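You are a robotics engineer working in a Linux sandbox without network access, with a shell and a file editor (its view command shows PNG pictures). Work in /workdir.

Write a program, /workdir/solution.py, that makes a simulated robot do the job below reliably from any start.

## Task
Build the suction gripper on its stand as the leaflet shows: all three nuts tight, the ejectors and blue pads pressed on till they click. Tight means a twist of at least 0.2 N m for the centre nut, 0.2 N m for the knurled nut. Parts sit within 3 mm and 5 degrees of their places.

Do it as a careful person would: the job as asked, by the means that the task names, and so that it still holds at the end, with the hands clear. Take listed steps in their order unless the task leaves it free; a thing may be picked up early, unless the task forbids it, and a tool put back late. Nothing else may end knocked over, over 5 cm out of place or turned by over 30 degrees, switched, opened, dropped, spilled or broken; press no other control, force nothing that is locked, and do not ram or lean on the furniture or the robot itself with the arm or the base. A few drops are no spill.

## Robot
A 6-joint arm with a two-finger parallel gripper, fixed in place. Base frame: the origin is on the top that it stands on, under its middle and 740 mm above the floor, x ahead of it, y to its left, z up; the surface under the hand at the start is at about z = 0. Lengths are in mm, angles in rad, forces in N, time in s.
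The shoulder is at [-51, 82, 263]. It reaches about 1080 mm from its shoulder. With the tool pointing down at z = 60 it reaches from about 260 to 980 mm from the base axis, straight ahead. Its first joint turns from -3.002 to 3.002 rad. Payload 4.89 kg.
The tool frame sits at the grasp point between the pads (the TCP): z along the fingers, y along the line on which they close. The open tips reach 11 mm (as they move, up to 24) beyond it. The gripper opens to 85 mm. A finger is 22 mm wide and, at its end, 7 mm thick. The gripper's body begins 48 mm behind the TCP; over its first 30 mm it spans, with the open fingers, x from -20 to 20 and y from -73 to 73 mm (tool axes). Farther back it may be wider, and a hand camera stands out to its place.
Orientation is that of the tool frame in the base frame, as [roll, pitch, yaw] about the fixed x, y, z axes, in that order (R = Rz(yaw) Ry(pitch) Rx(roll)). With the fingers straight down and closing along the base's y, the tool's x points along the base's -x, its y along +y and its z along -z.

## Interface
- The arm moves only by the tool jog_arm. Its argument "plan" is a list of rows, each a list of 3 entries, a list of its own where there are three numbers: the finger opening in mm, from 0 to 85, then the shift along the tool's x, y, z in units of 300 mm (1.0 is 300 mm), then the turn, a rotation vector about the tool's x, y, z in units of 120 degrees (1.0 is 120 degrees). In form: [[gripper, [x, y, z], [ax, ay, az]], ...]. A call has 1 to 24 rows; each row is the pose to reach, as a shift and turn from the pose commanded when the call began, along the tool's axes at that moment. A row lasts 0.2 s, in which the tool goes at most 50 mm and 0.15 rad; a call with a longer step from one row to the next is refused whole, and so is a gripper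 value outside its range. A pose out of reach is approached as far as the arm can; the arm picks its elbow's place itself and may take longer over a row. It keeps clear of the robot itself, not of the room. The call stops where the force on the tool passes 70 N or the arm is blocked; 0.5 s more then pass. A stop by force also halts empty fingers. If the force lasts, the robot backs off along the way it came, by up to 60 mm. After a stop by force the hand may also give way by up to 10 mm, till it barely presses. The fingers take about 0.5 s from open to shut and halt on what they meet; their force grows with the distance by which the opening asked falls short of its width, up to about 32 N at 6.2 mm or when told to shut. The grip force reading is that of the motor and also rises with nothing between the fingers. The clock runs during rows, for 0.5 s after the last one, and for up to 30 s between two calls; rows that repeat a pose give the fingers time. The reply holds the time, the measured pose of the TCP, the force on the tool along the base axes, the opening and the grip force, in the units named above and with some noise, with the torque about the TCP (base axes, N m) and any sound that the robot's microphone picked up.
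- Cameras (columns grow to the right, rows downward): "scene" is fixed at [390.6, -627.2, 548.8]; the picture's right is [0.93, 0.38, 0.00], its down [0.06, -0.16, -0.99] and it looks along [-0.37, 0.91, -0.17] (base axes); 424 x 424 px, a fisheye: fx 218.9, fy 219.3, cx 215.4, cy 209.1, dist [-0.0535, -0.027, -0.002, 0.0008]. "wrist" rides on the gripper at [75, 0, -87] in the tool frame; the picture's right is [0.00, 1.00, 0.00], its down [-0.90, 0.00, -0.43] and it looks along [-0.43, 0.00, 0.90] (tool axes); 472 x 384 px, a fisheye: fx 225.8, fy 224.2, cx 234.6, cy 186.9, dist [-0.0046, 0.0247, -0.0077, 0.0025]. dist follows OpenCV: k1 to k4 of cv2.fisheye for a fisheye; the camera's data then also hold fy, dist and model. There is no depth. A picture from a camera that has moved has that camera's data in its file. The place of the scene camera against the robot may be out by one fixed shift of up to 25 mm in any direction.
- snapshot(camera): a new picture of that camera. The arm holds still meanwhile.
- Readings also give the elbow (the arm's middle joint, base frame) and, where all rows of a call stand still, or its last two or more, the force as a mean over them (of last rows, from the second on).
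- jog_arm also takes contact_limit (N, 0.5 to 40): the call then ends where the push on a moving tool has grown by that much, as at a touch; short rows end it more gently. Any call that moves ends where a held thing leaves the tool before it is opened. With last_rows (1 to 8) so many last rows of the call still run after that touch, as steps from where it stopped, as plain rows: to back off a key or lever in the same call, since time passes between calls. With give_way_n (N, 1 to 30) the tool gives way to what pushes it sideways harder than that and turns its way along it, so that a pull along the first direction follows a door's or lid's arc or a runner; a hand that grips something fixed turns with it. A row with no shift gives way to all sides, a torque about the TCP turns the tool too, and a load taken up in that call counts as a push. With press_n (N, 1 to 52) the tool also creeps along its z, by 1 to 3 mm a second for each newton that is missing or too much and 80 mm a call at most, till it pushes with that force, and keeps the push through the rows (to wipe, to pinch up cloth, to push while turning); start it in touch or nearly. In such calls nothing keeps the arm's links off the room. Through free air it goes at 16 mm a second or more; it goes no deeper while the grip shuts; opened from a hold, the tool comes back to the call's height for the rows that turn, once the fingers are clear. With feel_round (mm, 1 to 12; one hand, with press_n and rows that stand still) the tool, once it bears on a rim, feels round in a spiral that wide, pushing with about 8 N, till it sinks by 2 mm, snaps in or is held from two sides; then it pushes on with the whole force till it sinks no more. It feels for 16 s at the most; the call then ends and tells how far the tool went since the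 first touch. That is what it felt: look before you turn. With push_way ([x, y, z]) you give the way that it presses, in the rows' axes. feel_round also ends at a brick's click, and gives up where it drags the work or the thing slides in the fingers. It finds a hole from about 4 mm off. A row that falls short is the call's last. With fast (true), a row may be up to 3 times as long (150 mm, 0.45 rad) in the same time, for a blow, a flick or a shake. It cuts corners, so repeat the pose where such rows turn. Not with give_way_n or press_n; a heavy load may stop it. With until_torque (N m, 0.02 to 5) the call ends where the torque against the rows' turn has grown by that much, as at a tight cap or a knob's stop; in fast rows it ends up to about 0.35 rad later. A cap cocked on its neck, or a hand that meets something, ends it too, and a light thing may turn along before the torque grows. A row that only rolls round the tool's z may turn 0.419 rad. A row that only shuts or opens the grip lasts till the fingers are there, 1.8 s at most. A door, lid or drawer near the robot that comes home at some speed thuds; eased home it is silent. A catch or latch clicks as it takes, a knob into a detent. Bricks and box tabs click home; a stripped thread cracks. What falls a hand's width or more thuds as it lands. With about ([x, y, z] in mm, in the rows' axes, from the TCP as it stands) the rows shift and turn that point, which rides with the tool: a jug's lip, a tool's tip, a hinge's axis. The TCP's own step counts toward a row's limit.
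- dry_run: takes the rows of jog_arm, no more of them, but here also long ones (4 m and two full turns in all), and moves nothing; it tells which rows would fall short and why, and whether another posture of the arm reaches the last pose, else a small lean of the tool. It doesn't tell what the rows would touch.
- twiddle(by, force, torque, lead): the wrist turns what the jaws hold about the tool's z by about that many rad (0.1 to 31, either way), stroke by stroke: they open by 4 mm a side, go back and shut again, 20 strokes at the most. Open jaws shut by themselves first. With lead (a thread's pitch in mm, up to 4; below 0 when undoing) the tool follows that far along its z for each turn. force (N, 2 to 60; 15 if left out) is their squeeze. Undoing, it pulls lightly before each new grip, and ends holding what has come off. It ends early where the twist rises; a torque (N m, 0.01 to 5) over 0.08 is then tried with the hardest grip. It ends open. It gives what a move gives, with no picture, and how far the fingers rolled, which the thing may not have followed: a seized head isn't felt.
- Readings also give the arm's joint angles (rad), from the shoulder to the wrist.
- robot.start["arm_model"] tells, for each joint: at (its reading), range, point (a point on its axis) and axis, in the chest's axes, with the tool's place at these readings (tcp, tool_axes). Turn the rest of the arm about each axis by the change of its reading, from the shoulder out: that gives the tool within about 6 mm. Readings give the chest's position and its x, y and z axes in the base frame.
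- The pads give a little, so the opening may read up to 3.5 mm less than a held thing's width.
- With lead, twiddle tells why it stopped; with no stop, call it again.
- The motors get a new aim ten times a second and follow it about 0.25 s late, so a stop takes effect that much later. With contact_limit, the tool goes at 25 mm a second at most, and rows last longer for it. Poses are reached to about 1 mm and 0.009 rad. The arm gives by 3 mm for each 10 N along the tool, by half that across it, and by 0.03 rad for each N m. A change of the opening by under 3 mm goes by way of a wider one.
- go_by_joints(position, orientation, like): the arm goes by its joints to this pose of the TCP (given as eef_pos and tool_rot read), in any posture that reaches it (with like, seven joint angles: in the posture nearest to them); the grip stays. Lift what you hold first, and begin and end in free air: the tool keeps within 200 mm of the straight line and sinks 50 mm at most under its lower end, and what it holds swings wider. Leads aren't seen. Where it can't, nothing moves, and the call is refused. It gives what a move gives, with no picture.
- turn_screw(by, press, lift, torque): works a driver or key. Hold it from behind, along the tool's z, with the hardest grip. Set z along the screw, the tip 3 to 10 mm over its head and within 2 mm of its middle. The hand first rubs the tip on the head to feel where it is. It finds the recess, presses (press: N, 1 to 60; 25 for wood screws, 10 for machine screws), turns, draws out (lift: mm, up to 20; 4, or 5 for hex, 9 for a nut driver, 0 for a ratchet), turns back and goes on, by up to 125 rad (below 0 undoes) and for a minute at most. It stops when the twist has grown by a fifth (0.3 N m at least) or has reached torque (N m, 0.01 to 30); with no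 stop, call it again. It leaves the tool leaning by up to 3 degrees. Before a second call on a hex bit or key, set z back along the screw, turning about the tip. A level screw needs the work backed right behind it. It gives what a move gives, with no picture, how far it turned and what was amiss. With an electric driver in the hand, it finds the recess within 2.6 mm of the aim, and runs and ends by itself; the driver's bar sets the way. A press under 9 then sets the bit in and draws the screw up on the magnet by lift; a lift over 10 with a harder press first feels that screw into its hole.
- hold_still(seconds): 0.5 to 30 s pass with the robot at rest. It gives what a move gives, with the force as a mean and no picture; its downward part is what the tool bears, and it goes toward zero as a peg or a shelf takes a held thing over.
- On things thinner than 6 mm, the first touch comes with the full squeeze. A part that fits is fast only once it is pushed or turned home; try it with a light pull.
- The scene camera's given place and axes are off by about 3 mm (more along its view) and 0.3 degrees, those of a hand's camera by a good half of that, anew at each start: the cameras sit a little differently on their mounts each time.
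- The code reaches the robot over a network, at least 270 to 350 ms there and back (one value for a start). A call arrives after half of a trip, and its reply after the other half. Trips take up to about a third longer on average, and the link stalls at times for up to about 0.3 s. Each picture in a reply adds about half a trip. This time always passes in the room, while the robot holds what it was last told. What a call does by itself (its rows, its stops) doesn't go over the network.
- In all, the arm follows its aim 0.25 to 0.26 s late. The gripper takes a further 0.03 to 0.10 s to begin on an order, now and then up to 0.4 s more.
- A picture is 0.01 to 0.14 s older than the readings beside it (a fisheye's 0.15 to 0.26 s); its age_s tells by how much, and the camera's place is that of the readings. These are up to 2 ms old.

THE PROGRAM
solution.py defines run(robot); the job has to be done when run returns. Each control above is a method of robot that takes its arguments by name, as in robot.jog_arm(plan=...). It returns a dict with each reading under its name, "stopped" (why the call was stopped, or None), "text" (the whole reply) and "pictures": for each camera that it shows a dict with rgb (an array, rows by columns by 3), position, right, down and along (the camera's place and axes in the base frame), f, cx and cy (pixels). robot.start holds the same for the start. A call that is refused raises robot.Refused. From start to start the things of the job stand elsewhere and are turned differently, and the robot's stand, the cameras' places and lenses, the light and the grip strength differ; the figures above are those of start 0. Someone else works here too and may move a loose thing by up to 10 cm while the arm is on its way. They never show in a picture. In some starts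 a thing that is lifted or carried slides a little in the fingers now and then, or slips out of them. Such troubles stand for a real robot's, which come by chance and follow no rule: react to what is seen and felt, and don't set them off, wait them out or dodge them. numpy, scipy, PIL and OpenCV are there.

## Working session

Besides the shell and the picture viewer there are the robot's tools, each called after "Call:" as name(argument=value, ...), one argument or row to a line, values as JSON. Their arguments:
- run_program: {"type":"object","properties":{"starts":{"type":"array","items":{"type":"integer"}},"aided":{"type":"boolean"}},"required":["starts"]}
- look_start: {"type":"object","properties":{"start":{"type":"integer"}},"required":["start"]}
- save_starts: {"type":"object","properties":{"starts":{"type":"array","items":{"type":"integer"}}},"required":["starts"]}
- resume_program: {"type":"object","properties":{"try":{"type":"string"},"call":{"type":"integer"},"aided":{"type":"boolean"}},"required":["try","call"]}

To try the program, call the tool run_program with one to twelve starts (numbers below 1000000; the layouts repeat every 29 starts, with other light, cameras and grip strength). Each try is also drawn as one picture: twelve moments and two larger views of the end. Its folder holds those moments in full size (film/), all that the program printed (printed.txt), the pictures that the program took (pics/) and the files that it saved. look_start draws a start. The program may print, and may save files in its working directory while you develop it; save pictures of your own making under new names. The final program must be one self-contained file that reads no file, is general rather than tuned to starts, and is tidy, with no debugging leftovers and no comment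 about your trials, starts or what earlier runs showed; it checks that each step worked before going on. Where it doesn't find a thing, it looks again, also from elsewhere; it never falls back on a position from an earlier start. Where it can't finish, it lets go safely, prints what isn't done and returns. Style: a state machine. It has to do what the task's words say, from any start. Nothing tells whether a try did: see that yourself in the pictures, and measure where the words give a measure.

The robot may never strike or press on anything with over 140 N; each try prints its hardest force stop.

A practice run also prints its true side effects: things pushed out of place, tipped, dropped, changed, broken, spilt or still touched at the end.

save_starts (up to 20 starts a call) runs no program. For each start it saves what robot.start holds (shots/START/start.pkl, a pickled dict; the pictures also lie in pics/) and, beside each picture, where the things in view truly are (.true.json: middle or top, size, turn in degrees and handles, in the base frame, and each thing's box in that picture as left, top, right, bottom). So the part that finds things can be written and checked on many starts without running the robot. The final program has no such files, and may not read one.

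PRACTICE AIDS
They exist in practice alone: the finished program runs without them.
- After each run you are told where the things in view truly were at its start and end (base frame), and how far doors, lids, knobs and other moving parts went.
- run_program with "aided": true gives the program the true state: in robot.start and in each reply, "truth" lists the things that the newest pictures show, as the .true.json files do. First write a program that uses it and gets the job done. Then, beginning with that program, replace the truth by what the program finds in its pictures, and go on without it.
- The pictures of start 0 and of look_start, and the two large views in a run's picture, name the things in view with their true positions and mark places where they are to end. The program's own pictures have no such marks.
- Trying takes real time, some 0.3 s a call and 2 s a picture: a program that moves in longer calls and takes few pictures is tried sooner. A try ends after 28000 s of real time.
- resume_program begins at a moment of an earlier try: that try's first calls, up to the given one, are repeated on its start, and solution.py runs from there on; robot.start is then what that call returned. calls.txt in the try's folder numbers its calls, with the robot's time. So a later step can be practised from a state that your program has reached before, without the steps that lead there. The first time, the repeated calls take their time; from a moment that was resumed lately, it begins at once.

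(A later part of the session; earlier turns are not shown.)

Call:
run_program(
  starts=[1,2,32,4,5,7,8,9,10,12,14,15],
  aided=true,
)

```text
start 1: the program ran to its end; ended at 60 s after 30 calls; force stops 0; side effects: none; picture: runs/011_start1/film.png
truly, at the start (base frame, mm): flange adapter middle [277.0, 330.0, 10.0], turned 95.0 degrees; cross beam middle [401.0, 516.0, 25.0], turned 91.0 degrees; pad plate middle [352.0, 113.0, 23.0], turned 168.0 degrees; pad plate middle [188.0, 323.0, 29.0], turned 10.0 degrees; centre nut middle [92.0, 196.0, 8.0], turned 55.0 degrees; knurled nut middle [349.0, 306.0, 8.0], turned 102.0 degrees; knurled nut middle [469.0, 349.0, 8.0], turned 150.0 degrees; vacuum ejector middle [359.0, 883.0, 18.0], turned -133.0 degrees; vacuum ejector middle [513.0, 501.0, 18.0], turned 84.0 degrees; suction pad middle [458.0, 735.0, 11.0], turned -12.0 degrees; suction pad middle [389.0, 795.0, 11.0], turned 136.0 degrees; suction pad middle [483.0, 798.0, 11.0], turned -127.0 degrees; suction pad middle [479.0, 635.0, 11.0], turned 47.0 degrees; suction pad middle [307.0, 646.0, 11.0], turned -15.0 degrees; suction pad middle [358.0, 701.0, 11.0], turned -63.0 degrees; suction pad middle [172.0, 659.0, 11.0], turned 75.0 degrees
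truly, at the end (base frame, mm): flange adapter middle [277.0, 330.0, 10.0], turned 95.0 degrees; cross beam middle [401.0, 516.0, 25.0], turned 91.0 degrees; pad plate middle [352.0, 113.0, 23.0], turned 168.0 degrees; pad plate middle [188.0, 323.0, 29.0], turned 10.0 degrees; centre nut middle [92.0, 196.0, 8.0], turned 55.0 degrees; knurled nut middle [349.0, 306.0, 8.0], turned 102.0 degrees; knurled nut middle [469.0, 349.0, 8.0], turned 150.0 degrees; vacuum ejector middle [359.0, 883.0, 18.0], turned -133.0 degrees; vacuum ejector middle [513.0, 501.0, 18.0], turned 84.0 degrees; suction pad middle [458.0, 735.0, 11.0], turned -12.0 degrees; suction pad middle [483.0, 798.0, 11.0], turned -127.0 degrees; suction pad middle [479.0, 635.0, 11.0], turned 47.0 degrees; suction pad middle [307.0, 646.0, 11.0], turned -15.0 degrees; suction pad middle [358.0, 701.0, 11.0], turned -63.0 degrees; suction pad middle [172.0, 659.0, 11.0], turned 75.0 degrees; suction pad middle [187.0, 725.0, 11.0], turned 92.0 degrees
leaflet 0.96 [108.13  62.42   0.07] 0.019037098825477612

start 2: the program ran to its end; ended at 56 s after 29 calls; force stops 0; side effects: none; picture: runs/011_start2/film.png
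truly, at the start (base frame, mm): flange adapter middle [468.0, 352.0, 10.0], turned -141.0 degrees; cross beam middle [284.0, 474.0, 27.0], turned -123.0 degrees; pad plate middle [201.0, 239.0, 35.0], turned -84.0 degrees; pad plate middle [397.0, 201.0, 21.0], turned 171.0 degrees; centre nut middle [274.0, 122.0, 7.0], turned 147.0 degrees; knurled nut middle [267.0, 366.0, 7.0], turned 92.0 degrees; knurled nut middle [335.0, 195.0, 7.0], turned 162.0 degrees; vacuum ejector middle [357.0, 730.0, 18.0], turned -45.0 degrees; vacuum ejector middle [113.0, 783.0, 18.0], turned 31.0 degrees; suction pad middle [129.0, 897.0, 10.0], turned -52.0 degrees; suction pad middle [400.0, 554.0, 10.0], turned 126.0 degrees; suction pad middle [390.0, 665.0, 10.0], turned 76.0 degrees; suction pad middle [157.0, 505.0, 10.0], turned -109.0 degrees; suction pad middle [245.0, 910.0, 18.0], turned 60.0 degrees; suction pad middle [240.0, 662.0, 10.0], turned -130.0 degrees; suction pad middle [260.0, 840.0, 18.0], turned -21.0 degrees
truly, at the end (base frame, mm): flange adapter middle [468.0, 352.0, 10.0], turned -141.0 degrees; cross beam middle [284.0, 474.0, 27.0], turned -123.0 degrees; pad plate middle [201.0, 239.0, 35.0], turned -84.0 degrees; pad plate middle [397.0, 201.0, 21.0], turned 171.0 degrees; centre nut middle [274.0, 122.0, 7.0], turned 147.0 degrees; knurled nut middle [267.0, 366.0, 7.0], turned 92.0 degrees; knurled nut middle [335.0, 195.0, 7.0], turned 162.0 degrees; vacuum ejector middle [357.0, 730.0, 18.0], turned -45.0 degrees; vacuum ejector middle [113.0, 783.0, 18.0], turned 31.0 degrees; suction pad middle [129.0, 897.0, 10.0], turned -52.0 degrees; suction pad middle [400.0, 554.0, 10.0], turned 126.0 degrees; suction pad middle [390.0,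 665.0, 10.0], turned 76.0 degrees; suction pad middle [157.0, 505.0, 10.0], turned -109.0 degrees; suction pad middle [245.0, 910.0, 18.0], turned 60.0 degrees; suction pad middle [240.0, 662.0, 10.0], turned -130.0 degrees; suction pad middle [260.0, 840.0, 18.0], turned -21.0 degrees
leaflet 1.0 [-16.48 114.49   0.  ] 12.679923087389188

start 32: the program ran to its end; ended at 63 s after 30 calls; force stops 0; side effects: none; picture: runs/011_start32/film.png
truly, at the start (base frame, mm): flange adapter middle [458.0, 348.0, 10.0], turned 68.0 degrees; cross beam middle [317.0, 469.0, 26.0], turned -18.0 degrees; pad plate middle [316.0, 107.0, 31.0], turned 4.0 degrees; pad plate middle [224.0, 332.0, 32.0], turned 38.0 degrees; centre nut middle [331.0, 384.0, 7.0], turned 128.0 degrees; knurled nut middle [355.0, 249.0, 7.0], turned 50.0 degrees; knurled nut middle [398.0, 89.0, 7.0], turned 59.0 degrees; vacuum ejector middle [87.0, 866.0, 18.0], turned 133.0 degrees; vacuum ejector middle [439.0, 809.0, 18.0], turned 107.0 degrees; suction pad middle [388.0, 755.0, 10.0], turned 166.0 degrees; suction pad middle [172.0, 582.0, 10.0], turned 7.0 degrees; suction pad middle [240.0, 671.0, 10.0], turned -89.0 degrees; suction pad middle [430.0, 916.0, 10.0], turned -131.0 degrees; suction pad middle [317.0, 605.0, 20.0], turned 124.0 degrees; suction pad middle [284.0, 667.0, 10.0], turned 156.0 degrees
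truly, at the end (base frame, mm): flange adapter middle [458.0, 348.0, 10.0], turned 68.0 degrees; cross beam middle [317.0, 469.0, 26.0], turned -18.0 degrees; pad plate middle [316.0, 107.0, 31.0], turned 4.0 degrees; pad plate middle [224.0, 332.0, 32.0], turned 38.0 degrees; centre nut middle [331.0, 384.0, 7.0], turned 128.0 degrees; knurled nut middle [355.0, 249.0, 7.0], turned 50.0 degrees; knurled nut middle [398.0, 89.0, 7.0], turned 59.0 degrees; vacuum ejector middle [87.0, 866.0, 18.0], turned 133.0 degrees; vacuum ejector middle [439.0, 809.0, 18.0], turned 107.0 degrees; suction pad middle [388.0, 755.0, 10.0], turned 166.0 degrees; suction pad middle [172.0, 582.0, 10.0], turned 7.0 degrees; suction pad middle [317.0, 605.0, 20.0], turned 124.0 degrees; suction pad middle [284.0, 667.0, 10.0], turned 156.0 degrees
leaflet 0.9315068493150684 [-111.22   80.38    0.03] -1.554816990044756

start 4: the program ran to its end; ended at 56 s after 29 calls; force stops 0; side effects: none; picture: runs/011_start4/film.png
truly, at the start (base frame, mm): flange adapter middle [336.0, 341.0, 10.0], turned 23.0 degrees; cross beam middle [363.0, 570.0, 24.0], turned 119.0 degrees; pad plate middle [185.0, 313.0, 21.0], turned -44.0 degrees; pad plate middle [466.0, 25.0, 21.0], turned -15.0 degrees; centre nut middle [239.0, 378.0, 7.0], turned 131.0 degrees; knurled nut middle [375.0, 189.0, 7.0], turned -165.0 degrees; knurled nut middle [400.0, 271.0, 7.0], turned -67.0 degrees; vacuum ejector middle [191.0, 670.0, 18.0], turned -86.0 degrees; vacuum ejector middle [155.0, 918.0, 18.0], turned 61.0 degrees; suction pad middle [443.0, 854.0, 10.0], turned 34.0 degrees; suction pad middle [446.0, 744.0, 10.0], turned -124.0 degrees; suction pad middle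 [113.0, 824.0, 10.0], turned 62.0 degrees; suction pad middle [382.0, 751.0, 10.0], turned -74.0 degrees; suction pad middle [508.0, 614.0, 10.0], turned -24.0 degrees; suction pad middle [300.0, 962.0, 10.0], turned 110.0 degrees; suction pad middle [182.0, 728.0, 10.0], turned 126.0 degrees
truly, at the end (base frame, mm): flange adapter middle [336.0, 341.0, 10.0], turned 23.0 degrees; cross beam middle [363.0, 570.0, 24.0], turned 119.0 degrees; pad plate middle [185.0, 313.0, 21.0], turned -44.0 degrees; pad plate middle [466.0, 25.0, 21.0], turned -15.0 degrees; centre nut middle [239.0, 378.0, 7.0], turned 131.0 degrees; knurled nut middle [375.0, 189.0, 7.0], turned -165.0 degrees; knurled nut middle [400.0, 271.0, 7.0], turned -67.0 degrees; vacuum ejector middle [191.0, 670.0, 18.0], turned -86.0 degrees; vacuum ejector middle [155.0, 918.0, 18.0], turned 61.0 degrees; suction pad middle [446.0, 744.0, 10.0], turned -124.0 degrees; suction pad middle [508.0, 614.0, 10.0], turned -24.0 degrees
leaflet 1.0 [ 34.58 103.11   0.  ] -9.230378379419797

start 5: the program ran to its end; ended at 64 s after 30 calls; force stops 0; side effects: none; picture: runs/011_start5/film.png
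truly, at the start (base frame, mm): flange adapter middle [444.0, -41.0, 10.0], turned -47.0 degrees; cross beam middle [675.0, 210.0, 23.0], turned 24.0 degrees; pad plate middle [343.0, -81.0, 29.0], turned 165.0 degrees; pad plate middle [354.0, -255.0, 21.0], turned -49.0 degrees; centre nut middle [490.0, 103.0, 7.0], turned -107.0 degrees; knurled nut middle [546.0, 30.0, 7.0], turned 24.0 degrees; knurled nut middle [602.0, 139.0, 7.0], turned -98.0 degrees; vacuum ejector middle [601.0, 375.0, 18.0], turned 63.0 degrees; suction pad middle [874.0, 324.0, 10.0], turned 69.0 degrees; suction pad middle [890.0, 436.0, 10.0], turned 168.0 degrees; suction pad middle [584.0, 485.0, 10.0], turned 54.0 degrees; suction pad middle [659.0, 344.0, 10.0], turned 128.0 degrees; suction pad middle [692.0, 617.0, 10.0], turned 9.0 degrees; suction pad middle [549.0, 407.0, 10.0], turned -143.0 degrees
truly, at the end (base frame, mm): flange adapter middle [444.0, -41.0, 10.0], turned -47.0 degrees; cross beam middle [675.0, 210.0, 23.0], turned 24.0 degrees; pad plate middle [343.0, -81.0, 29.0], turned 165.0 degrees; pad plate middle [354.0, -255.0, 21.0], turned -49.0 degrees; centre nut middle [490.0, 103.0, 7.0], turned -107.0 degrees; knurled nut middle [546.0, 30.0, 7.0], turned 24.0 degrees; knurled nut middle [602.0, 139.0, 7.0], turned -98.0 degrees; suction pad middle [874.0, 324.0, 10.0], turned 69.0 degrees; suction pad middle [805.0, 158.0, 10.0], turned -67.0 degrees
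leaflet 0.9852941176470589 [-121.44   93.43    0.01] -6.580408902404672

start 7: the program ran to its end; ended at 61 s after 30 calls; force stops 0; side effects: none; picture: runs/011_start7/film.png
truly, at the start (base frame, mm): flange adapter middle [352.0, 175.0, 10.0], turned 53.0 degrees; cross beam middle [633.0, 74.0, 33.0], turned 45.0 degrees; pad plate middle [455.0, -153.0, 21.0], turned -31.0 degrees; pad plate middle [496.0, 115.0, 33.0], turned 76.0 degrees; centre nut middle [438.0, -2.0, 7.0], turned -113.0 degrees; knurled nut middle [452.0, 85.0, 7.0], turned -101.0 degrees; knurled nut middle [395.0, 50.0, 7.0], turned -93.0 degrees; vacuum ejector middle [567.0, 355.0, 18.0], turned -50.0 degrees; vacuum ejector middle [765.0, 325.0, 18.0], turned -4.0 degrees; suction pad middle [601.0, 134.0, 10.0], turned -171.0 degrees; suction pad middle [854.0, 334.0, 10.0], turned -139.0 degrees; suction pad middle [883.0, 364.0, 10.0], turned 4.0 degrees; suction pad middle [572.0, 219.0, 20.0], turned 164.0 degrees; suction pad middle [511.0, 283.0, 10.0], turned -119.0 degrees; suction pad middle [875.0, 425.0, 10.0], turned 83.0 degrees; suction pad middle [631.0, 263.0, 10.0], turned -33.0 degrees
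truly, at the end (base frame, mm): flange adapter middle [352.0, 175.0, 10.0], turned 53.0 degrees; cross beam middle [633.0, 74.0, 33.0], turned 45.0 degrees; pad plate middle [455.0, -153.0, 21.0], turned -31.0 degrees; pad plate middle [496.0, 115.0, 33.0], turned 76.0 degrees; centre nut middle [438.0, -2.0, 7.0], turned -113.0 degrees; knurled nut middle [452.0, 85.0, 7.0], turned -101.0 degrees; knurled nut middle [395.0, 50.0, 7.0], turned -93.0 degrees; vacuum ejector middle [567.0, 355.0, 18.0], turned -50.0 degrees; suction pad middle [601.0, 134.0, 10.0], turned -171.0 degrees; suction pad middle [572.0, 219.0, 20.0], turned 164.0 degrees; suction pad middle [511.0, 283.0, 10.0], turned -119.0 degrees; suction pad middle [631.0, 263.0, 10.0], turned -33.0 degrees
leaflet 1.0 [-97.21  81.94  -0.  ] -7.86279897770559

start 8: the program ran to its end; ended at 55 s after 29 calls; force stops 0; side effects: none; picture: runs/011_start8/film.png
truly, at the start (base frame, mm): flange adapter middle [406.0, 279.0, 10.0], turned -57.0 degrees; cross beam middle [336.0, 491.0, 26.0], turned 69.0 degrees; pad plate middle [371.0, 115.0, 21.0], turned 125.0 degrees; pad plate middle [217.0, 243.0, 29.0], turned -65.0 degrees; centre nut middle [221.0, 321.0, 7.0], turned 44.0 degrees; knurled nut middle [293.0, 169.0, 7.0], turned 1.0 degrees; knurled nut middle [350.0, 28.0, 7.0], turned -115.0 degrees; vacuum ejector middle [97.0, 520.0, 18.0], turned 14.0 degrees; vacuum ejector middle [226.0, 571.0, 18.0], turned 180.0 degrees; suction pad middle [288.0, 795.0, 10.0], turned 58.0 degrees; suction pad middle [300.0, 670.0, 10.0], turned 180.0 degrees; suction pad middle [348.0, 714.0, 10.0], turned -44.0 degrees; suction pad middle [171.0, 830.0, 18.0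], turned 5.0 degrees; suction pad middle [291.0, 715.0, 10.0], turned -136.0 degrees; suction pad middle [228.0, 506.0, 20.0], turned -97.0 degrees; suction pad middle [442.0, 691.0, 10.0], turned -127.0 degrees
truly, at the end (base frame, mm): flange adapter middle [406.0, 279.0, 10.0], turned -57.0 degrees; cross beam middle [336.0, 491.0, 26.0], turned 69.0 degrees; pad plate middle [371.0, 115.0, 21.0], turned 125.0 degrees; pad plate middle [217.0, 243.0, 29.0], turned -65.0 degrees; centre nut middle [221.0, 321.0, 7.0], turned 44.0 degrees; knurled nut middle [293.0, 169.0, 7.0], turned 1.0 degrees; knurled nut middle [350.0, 28.0, 7.0], turned -115.0 degrees; vacuum ejector middle [226.0, 571.0, 18.0], turned 180.0 degrees; suction pad middle [442.0, 691.0, 10.0], turned -127.0 degrees
leaflet 0.5847395282799045 [-62.33  71.95  -0.  ] 0.08912845207464766

start 9: the program ran to its end; ended at 60 s after 30 calls; force stops 0; side effects: none; picture: runs/011_start9/film.png
truly, at the start (base frame, mm): flange adapter middle [487.0, 33.0, 10.0], turned 141.0 degrees; cross beam middle [668.0, 110.0, 33.0], turned 45.0 degrees; pad plate middle [411.0, -40.0, 23.0], turned 98.0 degrees; pad plate middle [484.0, 161.0, 28.0], turned 153.0 degrees; centre nut middle [540.0, 106.0, 7.0], turned -141.0 degrees; knurled nut middle [297.0, -219.0, 7.0], turned -42.0 degrees; knurled nut middle [434.0, 180.0, 7.0], turned -60.0 degrees; vacuum ejector middle [658.0, 12.0, 18.0], turned -12.0 degrees; vacuum ejector middle [899.0, 374.0, 18.0], turned -170.0 degrees; suction pad middle [552.0, 499.0, 10.0], turned 53.0 degrees; suction pad middle [673.0, 260.0, 10.0], turned 80.0 degrees; suction pad middle [615.0, 389.0, 10.0], turned 88.0 degrees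; suction pad middle [594.0, 438.0, 10.0], turned 156.0 degrees; suction pad middle [753.0, 287.0, 10.0], turned -164.0 degrees; suction pad middle [749.0, 424.0, 18.0], turned -34.0 degrees; suction pad middle [588.0, 249.0, 20.0], turned -149.0 degrees
truly, at the end (base frame, mm): flange adapter middle [487.0, 33.0, 10.0], turned 141.0 degrees; cross beam middle [668.0, 110.0, 33.0], turned 45.0 degrees; pad plate middle [411.0, -40.0, 23.0], turned 98.0 degrees; pad plate middle [484.0, 161.0, 28.0], turned 153.0 degrees; centre nut middle [540.0, 106.0, 7.0], turned -141.0 degrees; knurled nut middle [297.0, -219.0, 7.0], turned -42.0 degrees; knurled nut middle [434.0, 180.0, 7.0], turned -60.0 degrees; vacuum ejector middle [658.0, 12.0, 18.0], turned -12.0 degrees; suction pad middle [673.0, 260.0, 10.0], turned 80.0 degrees; suction pad middle [753.0, 287.0, 10.0], turned -164.0 degrees
leaflet 1.0 [-91.6   84.83   0.  ] -11.993164337694328

start 10: the program ran to its end; ended at 62 s after 30 calls; force stops 0; side effects: none; picture: runs/011_start10/film.png
truly, at the start (base frame, mm): flange adapter middle [400.0, 192.0, 10.0], turned 29.0 degrees; cross beam middle [668.0, 110.0, 33.0], turned 45.0 degrees; pad plate middle [433.0, -156.0, 29.0], turned 173.0 degrees; pad plate middle [476.0, 60.0, 21.0], turned -10.0 degrees; centre nut middle [372.0, -171.0, 7.0], turned 125.0 degrees; knurled nut middle [237.0, -106.0, 7.0], turned -123.0 degrees; knurled nut middle [427.0, -92.0, 8.0], turned 71.0 degrees; vacuum ejector middle [519.0, 334.0, 18.0], turned -85.0 degrees; vacuum ejector middle [668.0, 335.0, 18.0], turned 39.0 degrees; suction pad middle [719.0, 581.0, 10.0], turned 155.0 degrees; suction pad middle [622.0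, 300.0, 10.0], turned 109.0 degrees; suction pad middle [858.0, 326.0, 10.0], turned 119.0 degrees; suction pad middle [812.0, 222.0, 10.0], turned 7.0 degrees; suction pad middle [806.0, 281.0, 10.0], turned -32.0 degrees; suction pad middle [599.0, 457.0, 10.0], turned -85.0 degrees; suction pad middle [723.0, 448.0, 18.0], turned 58.0 degrees
truly, at the end (base frame, mm): flange adapter middle [400.0, 192.0, 10.0], turned 29.0 degrees; cross beam middle [668.0, 110.0, 33.0], turned 45.0 degrees; pad plate middle [433.0, -156.0, 29.0], turned 173.0 degrees; pad plate middle [476.0, 60.0, 21.0], turned -10.0 degrees; centre nut middle [372.0, -171.0, 7.0], turned 125.0 degrees; knurled nut middle [237.0, -106.0, 7.0], turned -123.0 degrees; knurled nut middle [427.0, -92.0, 8.0], turned 71.0 degrees; vacuum ejector middle [519.0, 334.0, 18.0], turned -85.0 degrees; vacuum ejector middle [668.0, 335.0, 18.0], turned 39.0 degrees; suction pad middle [622.0, 300.0, 10.0], turned 109.0 degrees; suction pad middle [812.0, 222.0, 10.0], turned 7.0 degrees; suction pad middle [806.0, 281.0, 10.0], turned -32.0 degrees; suction pad middle [656.0, 207.0, 10.0], turned 95.0 degrees
leaflet 0.975609756097561 [107.95  78.36   0.01] 3.5603648595603694

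start 12: the program ran to its end; ended at 62 s after 30 calls; force stops 0; side effects: none; picture: runs/011_start12/film.png
truly, at the start (base frame, mm): flange adapter middle [307.0, -185.0, 10.0], turned 20.0 degrees; cross beam middle [669.0, 109.0, 33.0], turned 45.0 degrees; pad plate middle [388.0, 191.0, 21.0], turned 134.0 degrees; pad plate middle [449.0, 23.0, 23.0], turned 122.0 degrees; centre nut middle [639.0, 175.0, 7.0], turned 64.0 degrees; knurled nut middle [433.0, 142.0, 7.0], turned -72.0 degrees; knurled nut middle [433.0, -104.0, 7.0], turned -33.0 degrees; vacuum ejector middle [825.0, 349.0, 18.0], turned 79.0 degrees; vacuum ejector middle [903.0, 406.0, 18.0], turned 70.0 degrees; suction pad middle [537.0, 91.0, 10.0], turned -149.0 degrees; suction pad middle [908.0, 479.0, 10.0], turned -163.0 degrees; suction pad middle [894.0, 320.0, 10.0], turned -71.0 degrees; suction pad middle [783.0, 315.0, 10.0], turned 146.0 degrees; suction pad middle [478.0, 310.0, 10.0], turned 113.0 degrees; suction pad middle [831.0, 206.0, 10.0], turned 132.0 degrees; suction pad middle [566.0, 377.0, 10.0], turned 119.0 degrees
truly, at the end (base frame, mm): flange adapter middle [307.0, -185.0, 10.0], turned 20.0 degrees; cross beam middle [669.0, 109.0, 33.0], turned 45.0 degrees; pad plate middle [388.0, 191.0, 21.0], turned 134.0 degrees; pad plate middle [449.0, 23.0, 23.0], turned 122.0 degrees; centre nut middle [639.0, 175.0, 7.0], turned 64.0 degrees; knurled nut middle [433.0, 142.0, 7.0], turned -72.0 degrees; knurled nut middle [433.0, -104.0, 7.0], turned -33.0 degrees; vacuum ejector middle [825.0, 349.0, 18.0], turned 79.0 degrees; suction pad middle [537.0, 91.0, 10.0], turned -149.0 degrees; suction pad middle [894.0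, 320.0, 10.0], turned -71.0 degrees; suction pad middle [783.0, 315.0, 10.0], turned 146.0 degrees; suction pad middle [478.0, 310.0, 10.0], turned 113.0 degrees; suction pad middle [831.0, 206.0, 10.0], turned 132.0 degrees; suction pad middle [659.0, 288.0, 10.0], turned -118.0 degrees
leaflet 1.0 [-37.58 101.95   0.  ] 12.057425961754141

start 14: the program ran to its end; ended at 61 s after 30 calls; force stops 0; side effects: none; picture: runs/011_start14/film.png
truly, at the start (base frame, mm): flange adapter middle [419.0, -82.0, 10.0], turned -45.0 degrees; cross beam middle [676.0, 159.0, 30.0], turned -158.0 degrees; pad plate middle [487.0, 50.0, 21.0], turned 65.0 degrees; pad plate middle [336.0, 134.0, 29.0], turned -89.0 degrees; centre nut middle [408.0, -172.0, 7.0], turned 30.0 degrees; knurled nut middle [367.0, -137.0, 7.0], turned -75.0 degrees; knurled nut middle [574.0, 25.0, 7.0], turned -170.0 degrees; vacuum ejector middle [532.0, 382.0, 18.0], turned -132.0 degrees; vacuum ejector middle [600.0, 439.0, 18.0], turned 26.0 degrees; suction pad middle [663.0, 455.0, 10.0], turned -33.0 degrees; suction pad middle [595.0, 353.0, 10.0], turned 125.0 degrees; suction pad middle [734.0, 568.0, 10.0], turned 177.0 degrees; suction pad middle [721.0, 519.0, 10.0], turned -57.0 degrees; suction pad middle [492.0, 284.0, 10.0], turned -56.0 degrees
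truly, at the end (base frame, mm): flange adapter middle [419.0, -82.0, 10.0], turned -45.0 degrees; cross beam middle [676.0, 159.0, 30.0], turned -158.0 degrees; pad plate middle [487.0, 50.0, 21.0], turned 65.0 degrees; pad plate middle [336.0, 134.0, 29.0], turned -89.0 degrees; centre nut middle [408.0, -172.0, 7.0], turned 30.0 degrees; knurled nut middle [367.0, -137.0, 7.0], turned -75.0 degrees; knurled nut middle [574.0, 25.0, 7.0], turned -170.0 degrees; vacuum ejector middle [532.0, 382.0, 18.0], turned -132.0 degrees; vacuum ejector middle [600.0, 439.0, 18.0], turned 26.0 degrees; suction pad middle [844.0, 302.0, 10.0], turned 156.0 degrees; suction pad middle [663.0, 455.0, 10.0], turned -33.0 degrees; suction pad middle [595.0, 353.0, 10.0], turned 125.0 degrees; suction pad middle [734.0, 568.0, 10.0], turned 177.0 degrees; suction pad middle [721.0, 519.0, 10.0], turned -57.0 degrees; suction pad middle [492.0, 284.0, 10.0], turned -56.0 degrees
leaflet 1.0 [ 91.59 101.22   0.  ] 1.959538421539895

start 15: the program ran to its end; ended at 59 s after 30 calls; force stops 0; side effects: none; picture: runs/011_start15/film.png
truly, at the start (base frame, mm): flange adapter middle [479.0, -21.0, 10.0], turned -159.0 degrees; cross beam middle [645.0, 113.0, 33.0], turned 39.0 degrees; pad plate middle [484.0, 147.0, 27.0], turned -50.0 degrees; pad plate middle [420.0, -130.0, 21.0], turned -51.0 degrees; centre nut middle [426.0, 55.0, 7.0], turned 11.0 degrees; knurled nut middle [404.0, 120.0, 7.0], turned -136.0 degrees; knurled nut middle [428.0, 277.0, 7.0], turned -138.0 degrees; vacuum ejector middle [606.0, 398.0, 18.0], turned -110.0 degrees; vacuum ejector middle [648.0, 600.0, 18.0], turned -177.0 degrees; suction pad middle [657.0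, 255.0, 10.0], turned -3.0 degrees; suction pad middle [721.0, 310.0, 10.0], turned -108.0 degrees; suction pad middle [634.0, 298.0, 10.0], turned 48.0 degrees; suction pad middle [645.0, 360.0, 10.0], turned -12.0 degrees; suction pad middle [921.0, 489.0, 10.0], turned -84.0 degrees; suction pad middle [572.0, 263.0, 20.0], turned 25.0 degrees; suction pad middle [623.0, 465.0, 10.0], turned -171.0 degrees
truly, at the end (base frame, mm): flange adapter middle [479.0, -21.0, 10.0], turned -159.0 degrees; cross beam middle [645.0, 113.0, 33.0], turned 39.0 degrees; pad plate middle [484.0, 147.0, 27.0], turned -50.0 degrees; pad plate middle [420.0, -130.0, 21.0], turned -51.0 degrees; centre nut middle [426.0, 55.0, 7.0], turned 11.0 degrees; knurled nut middle [404.0, 120.0, 7.0], turned -136.0 degrees; knurled nut middle [428.0, 277.0, 7.0], turned -138.0 degrees; suction pad middle [657.0, 255.0, 10.0], turned -3.0 degrees; suction pad middle [721.0, 310.0, 10.0], turned -108.0 degrees; suction pad middle [634.0, 298.0, 10.0], turned 48.0 degrees
leaflet 0.5586796597049588 [58.72 74.24 -0.  ] -7.761910928090534
```

Call:
run_program(
  starts=[16,17,18,19,20,21,22,23,24,25,26,27],
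  aided=true,
)

```text
start 16: the program ran to its end; ended at 62 s after 31 calls; force stops 0; side effects: none; picture: runs/012_start16/film.png
truly, at the start (base frame, mm): flange adapter middle [353.0, 301.0, 10.0], turned 111.0 degrees; cross beam middle [621.0, 147.0, 31.0], turned 25.0 degrees; pad plate middle [325.0, -161.0, 21.0], turned 74.0 degrees; pad plate middle [361.0, 114.0, 21.0], turned -106.0 degrees; centre nut middle [467.0, -68.0, 7.0], turned 114.0 degrees; knurled nut middle [379.0, -42.0, 7.0], turned 161.0 degrees; knurled nut middle [265.0, -196.0, 7.0], turned -147.0 degrees; vacuum ejector middle [787.0, 312.0, 18.0], turned 89.0 degrees; vacuum ejector middle [520.0, 406.0, 18.0], turned -167.0 degrees; suction pad middle [830.0, 356.0, 10.0], turned 161.0 degrees; suction pad middle [815.0, 423.0, 10.0], turned -11.0 degrees; suction pad middle [444.0, 390.0, 10.0], turned 172.0 degrees; suction pad middle [714.0, 583.0, 10.0], turned 106.0 degrees; suction pad middle [537.0, 316.0, 10.0], turned 160.0 degrees; suction pad middle [747.0, 280.0, 10.0], turned 147.0 degrees; suction pad middle [500.0, 476.0, 10.0], turned 51.0 degrees
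truly, at the end (base frame, mm): flange adapter middle [353.0, 301.0, 10.0], turned 111.0 degrees; cross beam middle [621.0, 147.0, 31.0], turned 25.0 degrees; pad plate middle [325.0, -161.0, 21.0], turned 74.0 degrees; pad plate middle [361.0, 114.0, 21.0], turned -106.0 degrees; centre nut middle [467.0, -68.0, 7.0], turned 114.0 degrees; knurled nut middle [379.0, -42.0, 7.0], turned 161.0 degrees; knurled nut middle [265.0, -196.0, 7.0], turned -147.0 degrees; vacuum ejector middle [787.0, 312.0, 18.0], turned 89.0 degrees; vacuum ejector middle [520.0, 406.0, 18.0], turned -167.0 degrees; suction pad middle [444.0, 390.0, 10.0], turned 172.0 degrees; suction pad middle [537.0, 316.0, 10.0], turned 160.0 degrees; suction pad middle [747.0, 280.0, 10.0], turned 147.0 degrees; suction pad middle [500.0, 476.0, 10.0], turned 51.0 degrees
leaflet 1.0 [65.65 95.21  0.  ] -1.8588804654562814

start 17: the program ran to its end; ended at 57 s after 29 calls; force stops 0; side effects: none; picture: runs/012_start17/film.png
truly, at the start (base frame, mm): flange adapter middle [429.0, 94.0, 10.0], turned -31.0 degrees; cross beam middle [445.0, 500.0, 33.0], turned 90.0 degrees; pad plate middle [375.0, 271.0, 32.0], turned 44.0 degrees; pad plate middle [241.0, 408.0, 28.0], turned 177.0 degrees; knurled nut middle [339.0, 351.0, 7.0], turned 81.0 degrees; vacuum ejector middle [378.0, 660.0, 18.0], turned 130.0 degrees; vacuum ejector middle [265.0, 970.0, 18.0], turned -151.0 degrees; suction pad middle [279.0, 921.0, 18.0], turned -133.0 degrees; suction pad middle [155.0, 843.0, 10.0], turned -113.0 degrees; suction pad middle [484.0, 677.0, 10.0], turned -173.0 degrees; suction pad middle [245.0, 651.0, 10.0], turned 128.0 degrees; suction pad middle [366.0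, 730.0, 10.0], turned 140.0 degrees; suction pad middle [353.0, 587.0, 10.0], turned 119.0 degrees; suction pad middle [419.0, 799.0, 10.0], turned -30.0 degrees; suction pad middle [225.0, 749.0, 18.0], turned 75.0 degrees; leaflet middle [24.0, 474.0, 133.0], turned 79.0 degrees
truly, at the end (base frame, mm): flange adapter middle [429.0, 94.0, 10.0], turned -31.0 degrees; cross beam middle [445.0, 500.0, 33.0], turned 90.0 degrees; pad plate middle [375.0, 271.0, 32.0], turned 44.0 degrees; pad plate middle [241.0, 408.0, 28.0], turned 177.0 degrees; centre nut middle [486.0, 203.0, 7.0], turned 24.0 degrees; knurled nut middle [339.0, 351.0, 7.0], turned 81.0 degrees; vacuum ejector middle [378.0, 660.0, 18.0], turned 130.0 degrees; vacuum ejector middle [265.0, 970.0, 18.0], turned -151.0 degrees; suction pad middle [279.0, 921.0, 18.0], turned -133.0 degrees; suction pad middle [155.0, 843.0, 10.0], turned -113.0 degrees; suction pad middle [484.0, 677.0, 10.0], turned -173.0 degrees; suction pad middle [245.0, 651.0, 10.0], turned 128.0 degrees; suction pad middle [366.0, 730.0, 10.0], turned 140.0 degrees; suction pad middle [353.0, 587.0, 10.0], turned 119.0 degrees; suction pad middle [419.0, 799.0, 10.0], turned -30.0 degrees; suction pad middle [225.0, 749.0, 18.0], turned 75.0 degrees
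leaflet 0.8010194848518993 [-53.43  53.27   0.  ] -10.419772726650415

start 18: the program ran to its end; ended at 61 s after 30 calls; force stops 0; side effects: none; picture: runs/012_start18/film.png
truly, at the start (base frame, mm): flange adapter middle [365.0, 381.0, 10.0], turned -170.0 degrees; cross beam middle [444.0, 500.0, 33.0], turned 90.0 degrees; pad plate middle [395.0, 245.0, 21.0], turned -50.0 degrees; pad plate middle [486.0, 24.0, 21.0], turned -4.0 degrees; centre nut middle [119.0, 376.0, 7.0], turned -145.0 degrees; knurled nut middle [441.0, -11.0, 7.0], turned -43.0 degrees; knurled nut middle [418.0, 57.0, 7.0], turned -21.0 degrees; vacuum ejector middle [381.0, 684.0, 18.0], turned 99.0 degrees; suction pad middle [408.0, 789.0, 10.0], turned 114.0 degrees; suction pad middle [320.0, 634.0, 10.0], turned 40.0 degrees; suction pad middle [171.0, 544.0, 10.0], turned -38.0 degrees; suction pad middle [277.0, 782.0, 18.0], turned -31.0 degrees; suction pad middle [191.0, 632.0, 10.0], turned -55.0 degrees; suction pad middle [272.0, 623.0, 10.0], turned -140.0 degrees
truly, at the end (base frame, mm): flange adapter middle [365.0, 381.0, 10.0], turned -170.0 degrees; cross beam middle [444.0, 500.0, 33.0], turned 90.0 degrees; pad plate middle [395.0, 245.0, 21.0], turned -50.0 degrees; pad plate middle [486.0, 24.0, 21.0], turned -4.0 degrees; centre nut middle [119.0, 376.0, 7.0], turned -145.0 degrees; knurled nut middle [441.0, -11.0, 7.0], turned -43.0 degrees; knurled nut middle [418.0, 57.0, 7.0], turned -21.0 degrees; vacuum ejector middle [381.0, 684.0, 18.0], turned 99.0 degrees; suction pad middle [320.0, 634.0, 10.0], turned 40.0 degrees; suction pad middle [171.0, 544.0, 10.0], turned -38.0 degrees; suction pad middle [272.0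, 623.0, 10.0], turned -140.0 degrees
leaflet 0.7876043060678908 [-74.13 104.66   0.  ] 2.70871988769156

start 19: the program ran to its end; ended at 61 s after 30 calls; force stops 0; side effects: none; picture: runs/012_start19/film.png
truly, at the start (base frame, mm): flange adapter middle [533.0, 8.0, 10.0], turned 28.0 degrees; cross beam middle [464.0, 196.0, 26.0], turned -99.0 degrees; pad plate middle [227.0, -170.0, 28.0], turned -55.0 degrees; pad plate middle [414.0, -75.0, 21.0], turned -145.0 degrees; centre nut middle [576.0, -55.0, 7.0], turned 173.0 degrees; knurled nut middle [371.0, 117.0, 7.0], turned 126.0 degrees; knurled nut middle [262.0, -196.0, 7.0], turned -96.0 degrees; vacuum ejector middle [768.0, 300.0, 18.0], turned -167.0 degrees; vacuum ejector middle [722.0, 253.0, 18.0], turned 93.0 degrees; suction pad middle [701.0, 156.0, 14.0], turned 28.0 degrees; suction pad middle [607.0, 323.0, 10.0], turned -94.0 degrees; suction pad middle [685.0, 568.0, 10.0], turned -123.0 degrees; suction pad middle [818.0, 611.0, 10.0], turned 137.0 degrees; suction pad middle [602.0, 111.0, 10.0], turned -38.0 degrees; suction pad middle [736.0, 420.0, 18.0], turned -70.0 degrees; suction pad middle [879.0, 631.0, 10.0], turned 39.0 degrees
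truly, at the end (base frame, mm): flange adapter middle [533.0, 8.0, 10.0], turned 28.0 degrees; cross beam middle [464.0, 196.0, 26.0], turned -99.0 degrees; pad plate middle [227.0, -170.0, 28.0], turned -55.0 degrees; pad plate middle [414.0, -75.0, 21.0], turned -145.0 degrees; centre nut middle [576.0, -55.0, 7.0], turned 173.0 degrees; knurled nut middle [371.0, 117.0, 7.0], turned 126.0 degrees; knurled nut middle [262.0, -196.0, 7.0], turned -96.0 degrees; vacuum ejector middle [768.0, 300.0, 18.0], turned -167.0 degrees; vacuum ejector middle [722.0, 253.0, 18.0], turned 93.0 degrees; suction pad middle [701.0, 156.0, 14.0], turned 28.0 degrees; suction pad middle [602.0, 111.0, 10.0], turned -38.0 degrees
leaflet 1.0 [ 92.07 117.4    0.  ] 9.682178979546812

start 20: the program ran to its end; ended at 58 s after 30 calls; force stops 0; side effects: none; picture: runs/012_start20/film.png
truly, at the start (base frame, mm): flange adapter middle [421.0, -87.0, 10.0], turned 143.0 degrees; cross beam middle [597.0, 110.0, 33.0], turned 45.0 degrees; pad plate middle [274.0, -80.0, 28.0], turned -52.0 degrees; pad plate middle [398.0, 79.0, 30.0], turned -20.0 degrees; centre nut middle [534.0, 120.0, 7.0], turned 54.0 degrees; knurled nut middle [275.0, -123.0, 9.0], turned -58.0 degrees; vacuum ejector middle [649.0, 566.0, 18.0], turned -27.0 degrees; suction pad middle [664.0, 610.0, 10.0], turned 130.0 degrees; suction pad middle [588.0, 485.0, 10.0], turned -56.0 degrees; suction pad middle [594.0, 323.0, 10.0], turned -179.0 degrees; suction pad middle [770.0, 243.0, 10.0], turned 160.0 degrees; suction pad middle [514.0, 197.0, 20.0], turned 106.0 degrees; suction pad middle [859.0, 362.0, 10.0], turned 162.0 degrees; suction pad middle [380.0, 313.0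, 10.0], turned -17.0 degrees; suction pad middle [472.0, 420.0, 10.0], turned 27.0 degrees; leaflet middle [334.0, 492.0, 133.0], turned 50.0 degrees
truly, at the end (base frame, mm): flange adapter middle [421.0, -87.0, 10.0], turned 143.0 degrees; cross beam middle [597.0, 110.0, 33.0], turned 45.0 degrees; pad plate middle [274.0, -80.0, 28.0], turned -52.0 degrees; pad plate middle [398.0, 79.0, 30.0], turned -20.0 degrees; centre nut middle [534.0, 120.0, 7.0], turned 54.0 degrees; knurled nut middle [275.0, -123.0, 9.0], turned -58.0 degrees; suction pad middle [594.0, 323.0, 10.0], turned -179.0 degrees; suction pad middle [770.0, 243.0, 10.0], turned 160.0 degrees; suction pad middle [514.0, 197.0, 20.0], turned 106.0 degrees; suction pad middle [380.0, 313.0, 10.0], turned -17.0 degrees
leaflet 1.0 [83.66 95.38  0.  ] 5.6886880800734145

start 21: the program ran to its end; ended at 67 s after 31 calls; force stops 0; side effects: none; picture: runs/012_start21/film.png
truly, at the start (base frame, mm): flange adapter middle [516.0, 75.0, 10.0], turned -89.0 degrees; cross beam middle [565.0, 6.0, 32.0], turned -136.0 degrees; pad plate middle [299.0, -133.0, 30.0], turned 73.0 degrees; pad plate middle [383.0, 35.0, 29.0], turned 62.0 degrees; centre nut middle [228.0, -181.0, 7.0], turned -139.0 degrees; knurled nut middle [403.0, -111.0, 7.0], turned 104.0 degrees; knurled nut middle [306.0, 162.0, 7.0], turned 136.0 degrees; vacuum ejector middle [741.0, 227.0, 18.0], turned 140.0 degrees; vacuum ejector middle [794.0, 287.0, 18.0], turned 3.0 degrees; suction pad middle [644.0, 213.0, 10.0], turned 14.0 degrees; suction pad middle [559.0, 335.0, 10.0], turned -128.0 degrees; suction pad middle [843.0, 231.0, 10.0], turned -167.0 degrees; suction pad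 middle [590.0, 229.0, 10.0], turned -123.0 degrees; suction pad middle [503.0, 399.0, 10.0], turned 53.0 degrees; suction pad middle [933.0, 482.0, 10.0], turned 14.0 degrees; suction pad middle [630.0, 475.0, 10.0], turned 152.0 degrees
truly, at the end (base frame, mm): flange adapter middle [516.0, 75.0, 10.0], turned -89.0 degrees; cross beam middle [565.0, 6.0, 32.0], turned -136.0 degrees; pad plate middle [299.0, -133.0, 30.0], turned 73.0 degrees; pad plate middle [383.0, 35.0, 29.0], turned 62.0 degrees; centre nut middle [228.0, -181.0, 7.0], turned -139.0 degrees; knurled nut middle [403.0, -111.0, 7.0], turned 104.0 degrees; knurled nut middle [306.0, 162.0, 7.0], turned 136.0 degrees; vacuum ejector middle [741.0, 227.0, 18.0], turned 140.0 degrees; vacuum ejector middle [794.0, 287.0, 18.0], turned 3.0 degrees; suction pad middle [644.0, 213.0, 10.0], turned 14.0 degrees; suction pad middle [559.0, 335.0, 10.0], turned -128.0 degrees; suction pad middle [843.0, 231.0, 10.0], turned -167.0 degrees; suction pad middle [590.0, 229.0, 10.0], turned -123.0 degrees; suction pad middle [630.0, 475.0, 10.0], turned 152.0 degrees
leaflet 0.7034038018920777 [-50.67 102.97  -0.  ] 6.2692073524083325

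start 22: the program ran to its end; ended at 63 s after 30 calls; force stops 0; side effects: none; picture: runs/012_start22/film.png
truly, at the start (base frame, mm): flange adapter middle [362.0, 404.0, 10.0], turned 108.0 degrees; cross beam middle [480.0, 489.0, 29.0], turned -98.0 degrees; pad plate middle [445.0, 205.0, 30.0], turned 156.0 degrees; pad plate middle [186.0, 346.0, 21.0], turned 90.0 degrees; centre nut middle [155.0, 261.0, 7.0], turned 173.0 degrees; knurled nut middle [295.0, 388.0, 7.0], turned 174.0 degrees; knurled nut middle [477.0, 193.0, 8.0], turned 110.0 degrees; vacuum ejector middle [126.0, 576.0, 18.0], turned -175.0 degrees; vacuum ejector middle [410.0, 896.0, 18.0], turned -70.0 degrees; suction pad middle [458.0, 739.0, 10.0], turned -94.0 degrees; suction pad middle [143.0, 784.0, 10.0], turned -146.0 degrees; suction pad middle [402.0, 814.0, 10.0], turned -42.0 degrees; suction pad middle [226.0, 635.0, 10.0], turned 107.0 degrees; suction pad middle [123.0, 503.0, 10.0], turned -84.0 degrees; suction pad middle [417.0, 739.0, 10.0], turned -85.0 degrees
truly, at the end (base frame, mm): flange adapter middle [362.0, 404.0, 10.0], turned 108.0 degrees; cross beam middle [480.0, 489.0, 29.0], turned -98.0 degrees; pad plate middle [445.0, 205.0, 30.0], turned 156.0 degrees; pad plate middle [186.0, 346.0, 21.0], turned 90.0 degrees; centre nut middle [155.0, 261.0, 7.0], turned 173.0 degrees; knurled nut middle [295.0, 388.0, 7.0], turned 174.0 degrees; knurled nut middle [477.0, 193.0, 8.0], turned 110.0 degrees; vacuum ejector middle [126.0, 576.0, 18.0], turned -175.0 degrees; vacuum ejector middle [410.0, 896.0, 18.0], turned -70.0 degrees; suction pad middle [458.0, 739.0, 10.0], turned -94.0 degrees; suction pad middle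 [402.0, 814.0, 10.0], turned -42.0 degrees; suction pad middle [417.0, 739.0, 10.0], turned -85.0 degrees
leaflet 1.0 [ 29.2 115.5   0. ] -3.3595816101897

start 23: the program ran to its end; ended at 53 s after 29 calls; force stops 0; side effects: none; picture: runs/012_start23/film.png
truly, at the start (base frame, mm): flange adapter middle [456.0, -8.0, 10.0], turned -52.0 degrees; cross beam middle [259.0, 500.0, 25.0], turned -35.0 degrees; pad plate middle [425.0, 56.0, 21.0], turned -29.0 degrees; pad plate middle [327.0, 227.0, 23.0], turned 25.0 degrees; centre nut middle [258.0, -119.0, 8.0], turned -141.0 degrees; knurled nut middle [169.0, 192.0, 8.0], turned -66.0 degrees; knurled nut middle [378.0, 247.0, 8.0], turned -24.0 degrees; vacuum ejector middle [451.0, 594.0, 18.0], turned 177.0 degrees; vacuum ejector middle [444.0, 773.0, 18.0], turned -5.0 degrees; suction pad middle [353.0, 790.0, 11.0], turned -77.0 degrees; suction pad middle [73.0, 682.0, 11.0], turned 8.0 degrees; suction pad middle [387.0, 858.0, 11.0], turned 19.0 degrees; suction pad middle [442.0, 877.0, 11.0], turned -26.0 degrees; suction pad middle [493.0, 688.0, 11.0], turned 158.0 degrees; suction pad middle [131.0, 655.0, 11.0], turned -8.0 degrees; suction pad middle [171.0, 737.0, 11.0], turned 90.0 degrees
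truly, at the end (base frame, mm): flange adapter middle [456.0, -8.0, 10.0], turned -52.0 degrees; cross beam middle [259.0, 500.0, 25.0], turned -35.0 degrees; pad plate middle [425.0, 56.0, 21.0], turned -29.0 degrees; pad plate middle [327.0, 227.0, 23.0], turned 25.0 degrees; centre nut middle [258.0, -119.0, 8.0], turned -141.0 degrees; knurled nut middle [169.0, 192.0, 8.0], turned -66.0 degrees; knurled nut middle [378.0, 247.0, 8.0], turned -24.0 degrees; vacuum ejector middle [451.0, 594.0, 18.0], turned 177.0 degrees; suction pad middle [493.0, 688.0, 11.0], turned 158.0 degrees; suction pad middle [453.0, 674.0, 11.0], turned -174.0 degrees
leaflet 0.6175140222943795 [ 64.17 105.99  -0.  ] -9.737649721034312

start 24: the program ran to its end; ended at 60 s after 30 calls; force stops 0; side effects: none; picture: runs/012_start24/film.png
truly, at the start (base frame, mm): flange adapter middle [340.0, 195.0, 10.0], turned 55.0 degrees; cross beam middle [739.0, 176.0, 32.0], turned 62.0 degrees; pad plate middle [325.0, -143.0, 21.0], turned 76.0 degrees; pad plate middle [451.0, 102.0, 21.0], turned 67.0 degrees; centre nut middle [179.0, -75.0, 7.0], turned -173.0 degrees; knurled nut middle [572.0, -43.0, 7.0], turned -62.0 degrees; knurled nut middle [474.0, -50.0, 7.0], turned -149.0 degrees; vacuum ejector middle [602.0, 560.0, 18.0], turned 8.0 degrees; vacuum ejector middle [646.0, 322.0, 18.0], turned -20.0 degrees; suction pad middle [574.0, 385.0, 10.0], turned 159.0 degrees; suction pad middle [551.0, 300.0, 20.0], turned 4.0 degrees; suction pad middle [868.0, 296.0, 10.0], turned 154.0 degrees; suction pad middle [761.0, 339.0, 10.0], turned -99.0 degrees; suction pad middle [388.0, 275.0, 10.0], turned 69.0 degrees; suction pad middle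 [550.0, 427.0, 10.0], turned 73.0 degrees; suction pad middle [840.0, 326.0, 10.0], turned 48.0 degrees
truly, at the end (base frame, mm): flange adapter middle [340.0, 195.0, 10.0], turned 55.0 degrees; cross beam middle [739.0, 176.0, 32.0], turned 62.0 degrees; pad plate middle [325.0, -143.0, 21.0], turned 76.0 degrees; pad plate middle [451.0, 102.0, 21.0], turned 67.0 degrees; centre nut middle [179.0, -75.0, 7.0], turned -173.0 degrees; knurled nut middle [572.0, -43.0, 7.0], turned -62.0 degrees; knurled nut middle [474.0, -50.0, 7.0], turned -149.0 degrees; vacuum ejector middle [646.0, 322.0, 18.0], turned -20.0 degrees; suction pad middle [551.0, 300.0, 20.0], turned 4.0 degrees; suction pad middle [868.0, 296.0, 10.0], turned 154.0 degrees; suction pad middle [761.0, 339.0, 10.0], turned -99.0 degrees; suction pad middle [388.0, 275.0, 10.0], turned 69.0 degrees; suction pad middle [840.0, 326.0, 10.0], turned 48.0 degrees
leaflet 0.55710057242805 [71.12 87.28 -0.01] -3.885356148781668

start 25: the program ran to its end; ended at 64 s after 31 calls; force stops 0; side effects: none; picture: runs/012_start25/film.png
truly, at the start (base frame, mm): flange adapter middle [435.0, 83.0, 10.0], turned -133.0 degrees; cross beam middle [597.0, 110.0, 33.0], turned 45.0 degrees; pad plate middle [246.0, 131.0, 31.0], turned -14.0 degrees; pad plate middle [347.0, -114.0, 21.0], turned -154.0 degrees; centre nut middle [468.0, -97.0, 7.0], turned -20.0 degrees; knurled nut middle [298.0, 151.0, 7.0], turned 62.0 degrees; vacuum ejector middle [846.0, 565.0, 18.0], turned 132.0 degrees; vacuum ejector middle [707.0, 277.0, 18.0], turned 128.0 degrees; suction pad middle [483.0, 382.0, 10.0], turned 95.0 degrees; suction pad middle [602.0, 431.0, 18.0], turned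 153.0 degrees; suction pad middle [768.0, 382.0, 10.0], turned -98.0 degrees; suction pad middle [851.0, 418.0, 10.0], turned 143.0 degrees; suction pad middle [573.0, 368.0, 10.0], turned 179.0 degrees; suction pad middle [573.0, 293.0, 10.0], turned -22.0 degrees; suction pad middle [683.0, 417.0, 18.0], turned -169.0 degrees; suction pad middle [514.0, 441.0, 10.0], turned 160.0 degrees
truly, at the end (base frame, mm): flange adapter middle [435.0, 83.0, 10.0], turned -133.0 degrees; cross beam middle [597.0, 110.0, 33.0], turned 45.0 degrees; pad plate middle [246.0, 131.0, 31.0], turned -14.0 degrees; pad plate middle [347.0, -114.0, 21.0], turned -154.0 degrees; centre nut middle [468.0, -97.0, 7.0], turned -20.0 degrees; knurled nut middle [298.0, 151.0, 7.0], turned 62.0 degrees; knurled nut middle [560.0, 166.0, 7.0], turned -15.0 degrees; vacuum ejector middle [707.0, 277.0, 18.0], turned 128.0 degrees; suction pad middle [573.0, 293.0, 10.0], turned -22.0 degrees
leaflet 0.498908497822695 [-87.25  90.61   0.  ] -2.7461985602681533

start 26: the program ran to its end; ended at 58 s after 29 calls; force stops 0; side effects: none; picture: runs/012_start26/film.png
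truly, at the start (base frame, mm): flange adapter middle [407.0, 37.0, 10.0], turned 99.0 degrees; cross beam middle [412.0, 458.0, 31.0], turned 98.0 degrees; pad plate middle [277.0, 334.0, 23.0], turned 58.0 degrees; pad plate middle [460.0, 207.0, 21.0], turned -81.0 degrees; centre nut middle [494.0, 294.0, 7.0], turned -171.0 degrees; knurled nut middle [388.0, 140.0, 7.0], turned 161.0 degrees; knurled nut middle [508.0, 358.0, 7.0], turned -55.0 degrees; vacuum ejector middle [453.0, 682.0, 18.0], turned 111.0 degrees; vacuum ejector middle [350.0, 663.0, 18.0], turned 143.0 degrees; suction pad middle [337.0, 801.0, 10.0], turned 16.0 degrees; suction pad middle [281.0, 642.0, 10.0], turned 20.0 degrees; suction pad middle [141.0, 898.0, 10.0], turned 28.0 degrees; suction pad middle [423.0, 845.0, 10.0], turned -149.0 degrees; suction pad middle [297.0, 538.0, 20.0], turned -47.0 degrees; suction pad middle [207.0, 764.0, 18.0], turned -68.0 degrees; suction pad middle [233.0, 624.0, 10.0], turned -58.0 degrees
truly, at the end (base frame, mm): flange adapter middle [407.0, 37.0, 10.0], turned 99.0 degrees; cross beam middle [412.0, 458.0, 31.0], turned 98.0 degrees; pad plate middle [277.0, 334.0, 23.0], turned 58.0 degrees; pad plate middle [460.0, 207.0, 21.0], turned -81.0 degrees; centre nut middle [494.0, 294.0, 7.0], turned -171.0 degrees; knurled nut middle [388.0, 140.0, 7.0], turned 161.0 degrees; knurled nut middle [508.0, 358.0, 7.0], turned -55.0 degrees; vacuum ejector middle [453.0, 682.0, 18.0], turned 111.0 degrees; vacuum ejector middle [350.0, 663.0, 18.0], turned 143.0 degrees; suction pad middle [403.0, 724.0, 10.0], turned 64.0 degrees; suction pad middle [337.0, 801.0, 10.0], turned 16.0 degrees; suction pad middle [281.0, 642.0, 10.0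], turned 20.0 degrees; suction pad middle [141.0, 898.0, 10.0], turned 28.0 degrees; suction pad middle [423.0, 845.0, 10.0], turned -149.0 degrees; suction pad middle [297.0, 538.0, 20.0], turned -47.0 degrees; suction pad middle [207.0, 764.0, 18.0], turned -68.0 degrees
leaflet 0.9401860179809941 [-39.29  70.24   0.  ] -3.7831784728099644

start 27: the program ran to its end; ended at 62 s after 30 calls; force stops 0; side effects: none; picture: runs/012_start27/film.png
truly, at the start (base frame, mm): flange adapter middle [174.0, 374.0, 10.0], turned 161.0 degrees; cross beam middle [444.0, 414.0, 33.0], turned -78.0 degrees; pad plate middle [298.0, 340.0, 21.0], turned -75.0 degrees; pad plate middle [463.0, 184.0, 21.0], turned 92.0 degrees; centre nut middle [397.0, 365.0, 7.0], turned -45.0 degrees; knurled nut middle [367.0, 175.0, 7.0], turned 58.0 degrees; knurled nut middle [336.0, 102.0, 7.0], turned -33.0 degrees; vacuum ejector middle [367.0, 471.0, 18.0], turned 96.0 degrees; vacuum ejector middle [391.0, 745.0, 18.0], turned -126.0 degrees; suction pad middle [388.0, 672.0, 10.0], turned -91.0 degrees; suction pad middle [297.0, 718.0, 18.0], turned -89.0 degrees; suction pad middle [445.0, 722.0, 10.0], turned 145.0 degrees; suction pad middle [487.0, 810.0, 10.0], turned -162.0 degrees; suction pad middle [172.0, 543.0, 10.0], turned 89.0 degrees; suction pad middle [363.0, 583.0, 10.0], turned -107.0 degrees
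truly, at the end (base frame, mm): flange adapter middle [174.0, 374.0, 10.0], turned 161.0 degrees; cross beam middle [444.0, 414.0, 33.0], turned -78.0 degrees; pad plate middle [298.0, 340.0, 21.0], turned -75.0 degrees; pad plate middle [463.0, 184.0, 21.0], turned 92.0 degrees; centre nut middle [397.0, 365.0, 7.0], turned -45.0 degrees; knurled nut middle [367.0, 175.0, 7.0], turned 58.0 degrees; knurled nut middle [336.0, 102.0, 7.0], turned -33.0 degrees; vacuum ejector middle [367.0, 471.0, 18.0], turned 96.0 degrees; vacuum ejector middle [391.0, 745.0, 18.0], turned -126.0 degrees; suction pad middle [388.0, 672.0, 10.0], turned -91.0 degrees; suction pad middle [445.0, 722.0, 10.0], turned 145.0 degrees; suction pad middle [487.0, 810.0, 10.0], turned -162.0 degrees; suction pad middle [363.0, 583.0, 10.0], turned -107.0 degrees
leaflet 0.6525404967174179 [-57.79  74.51   0.  ] 2.7477368628546506
```

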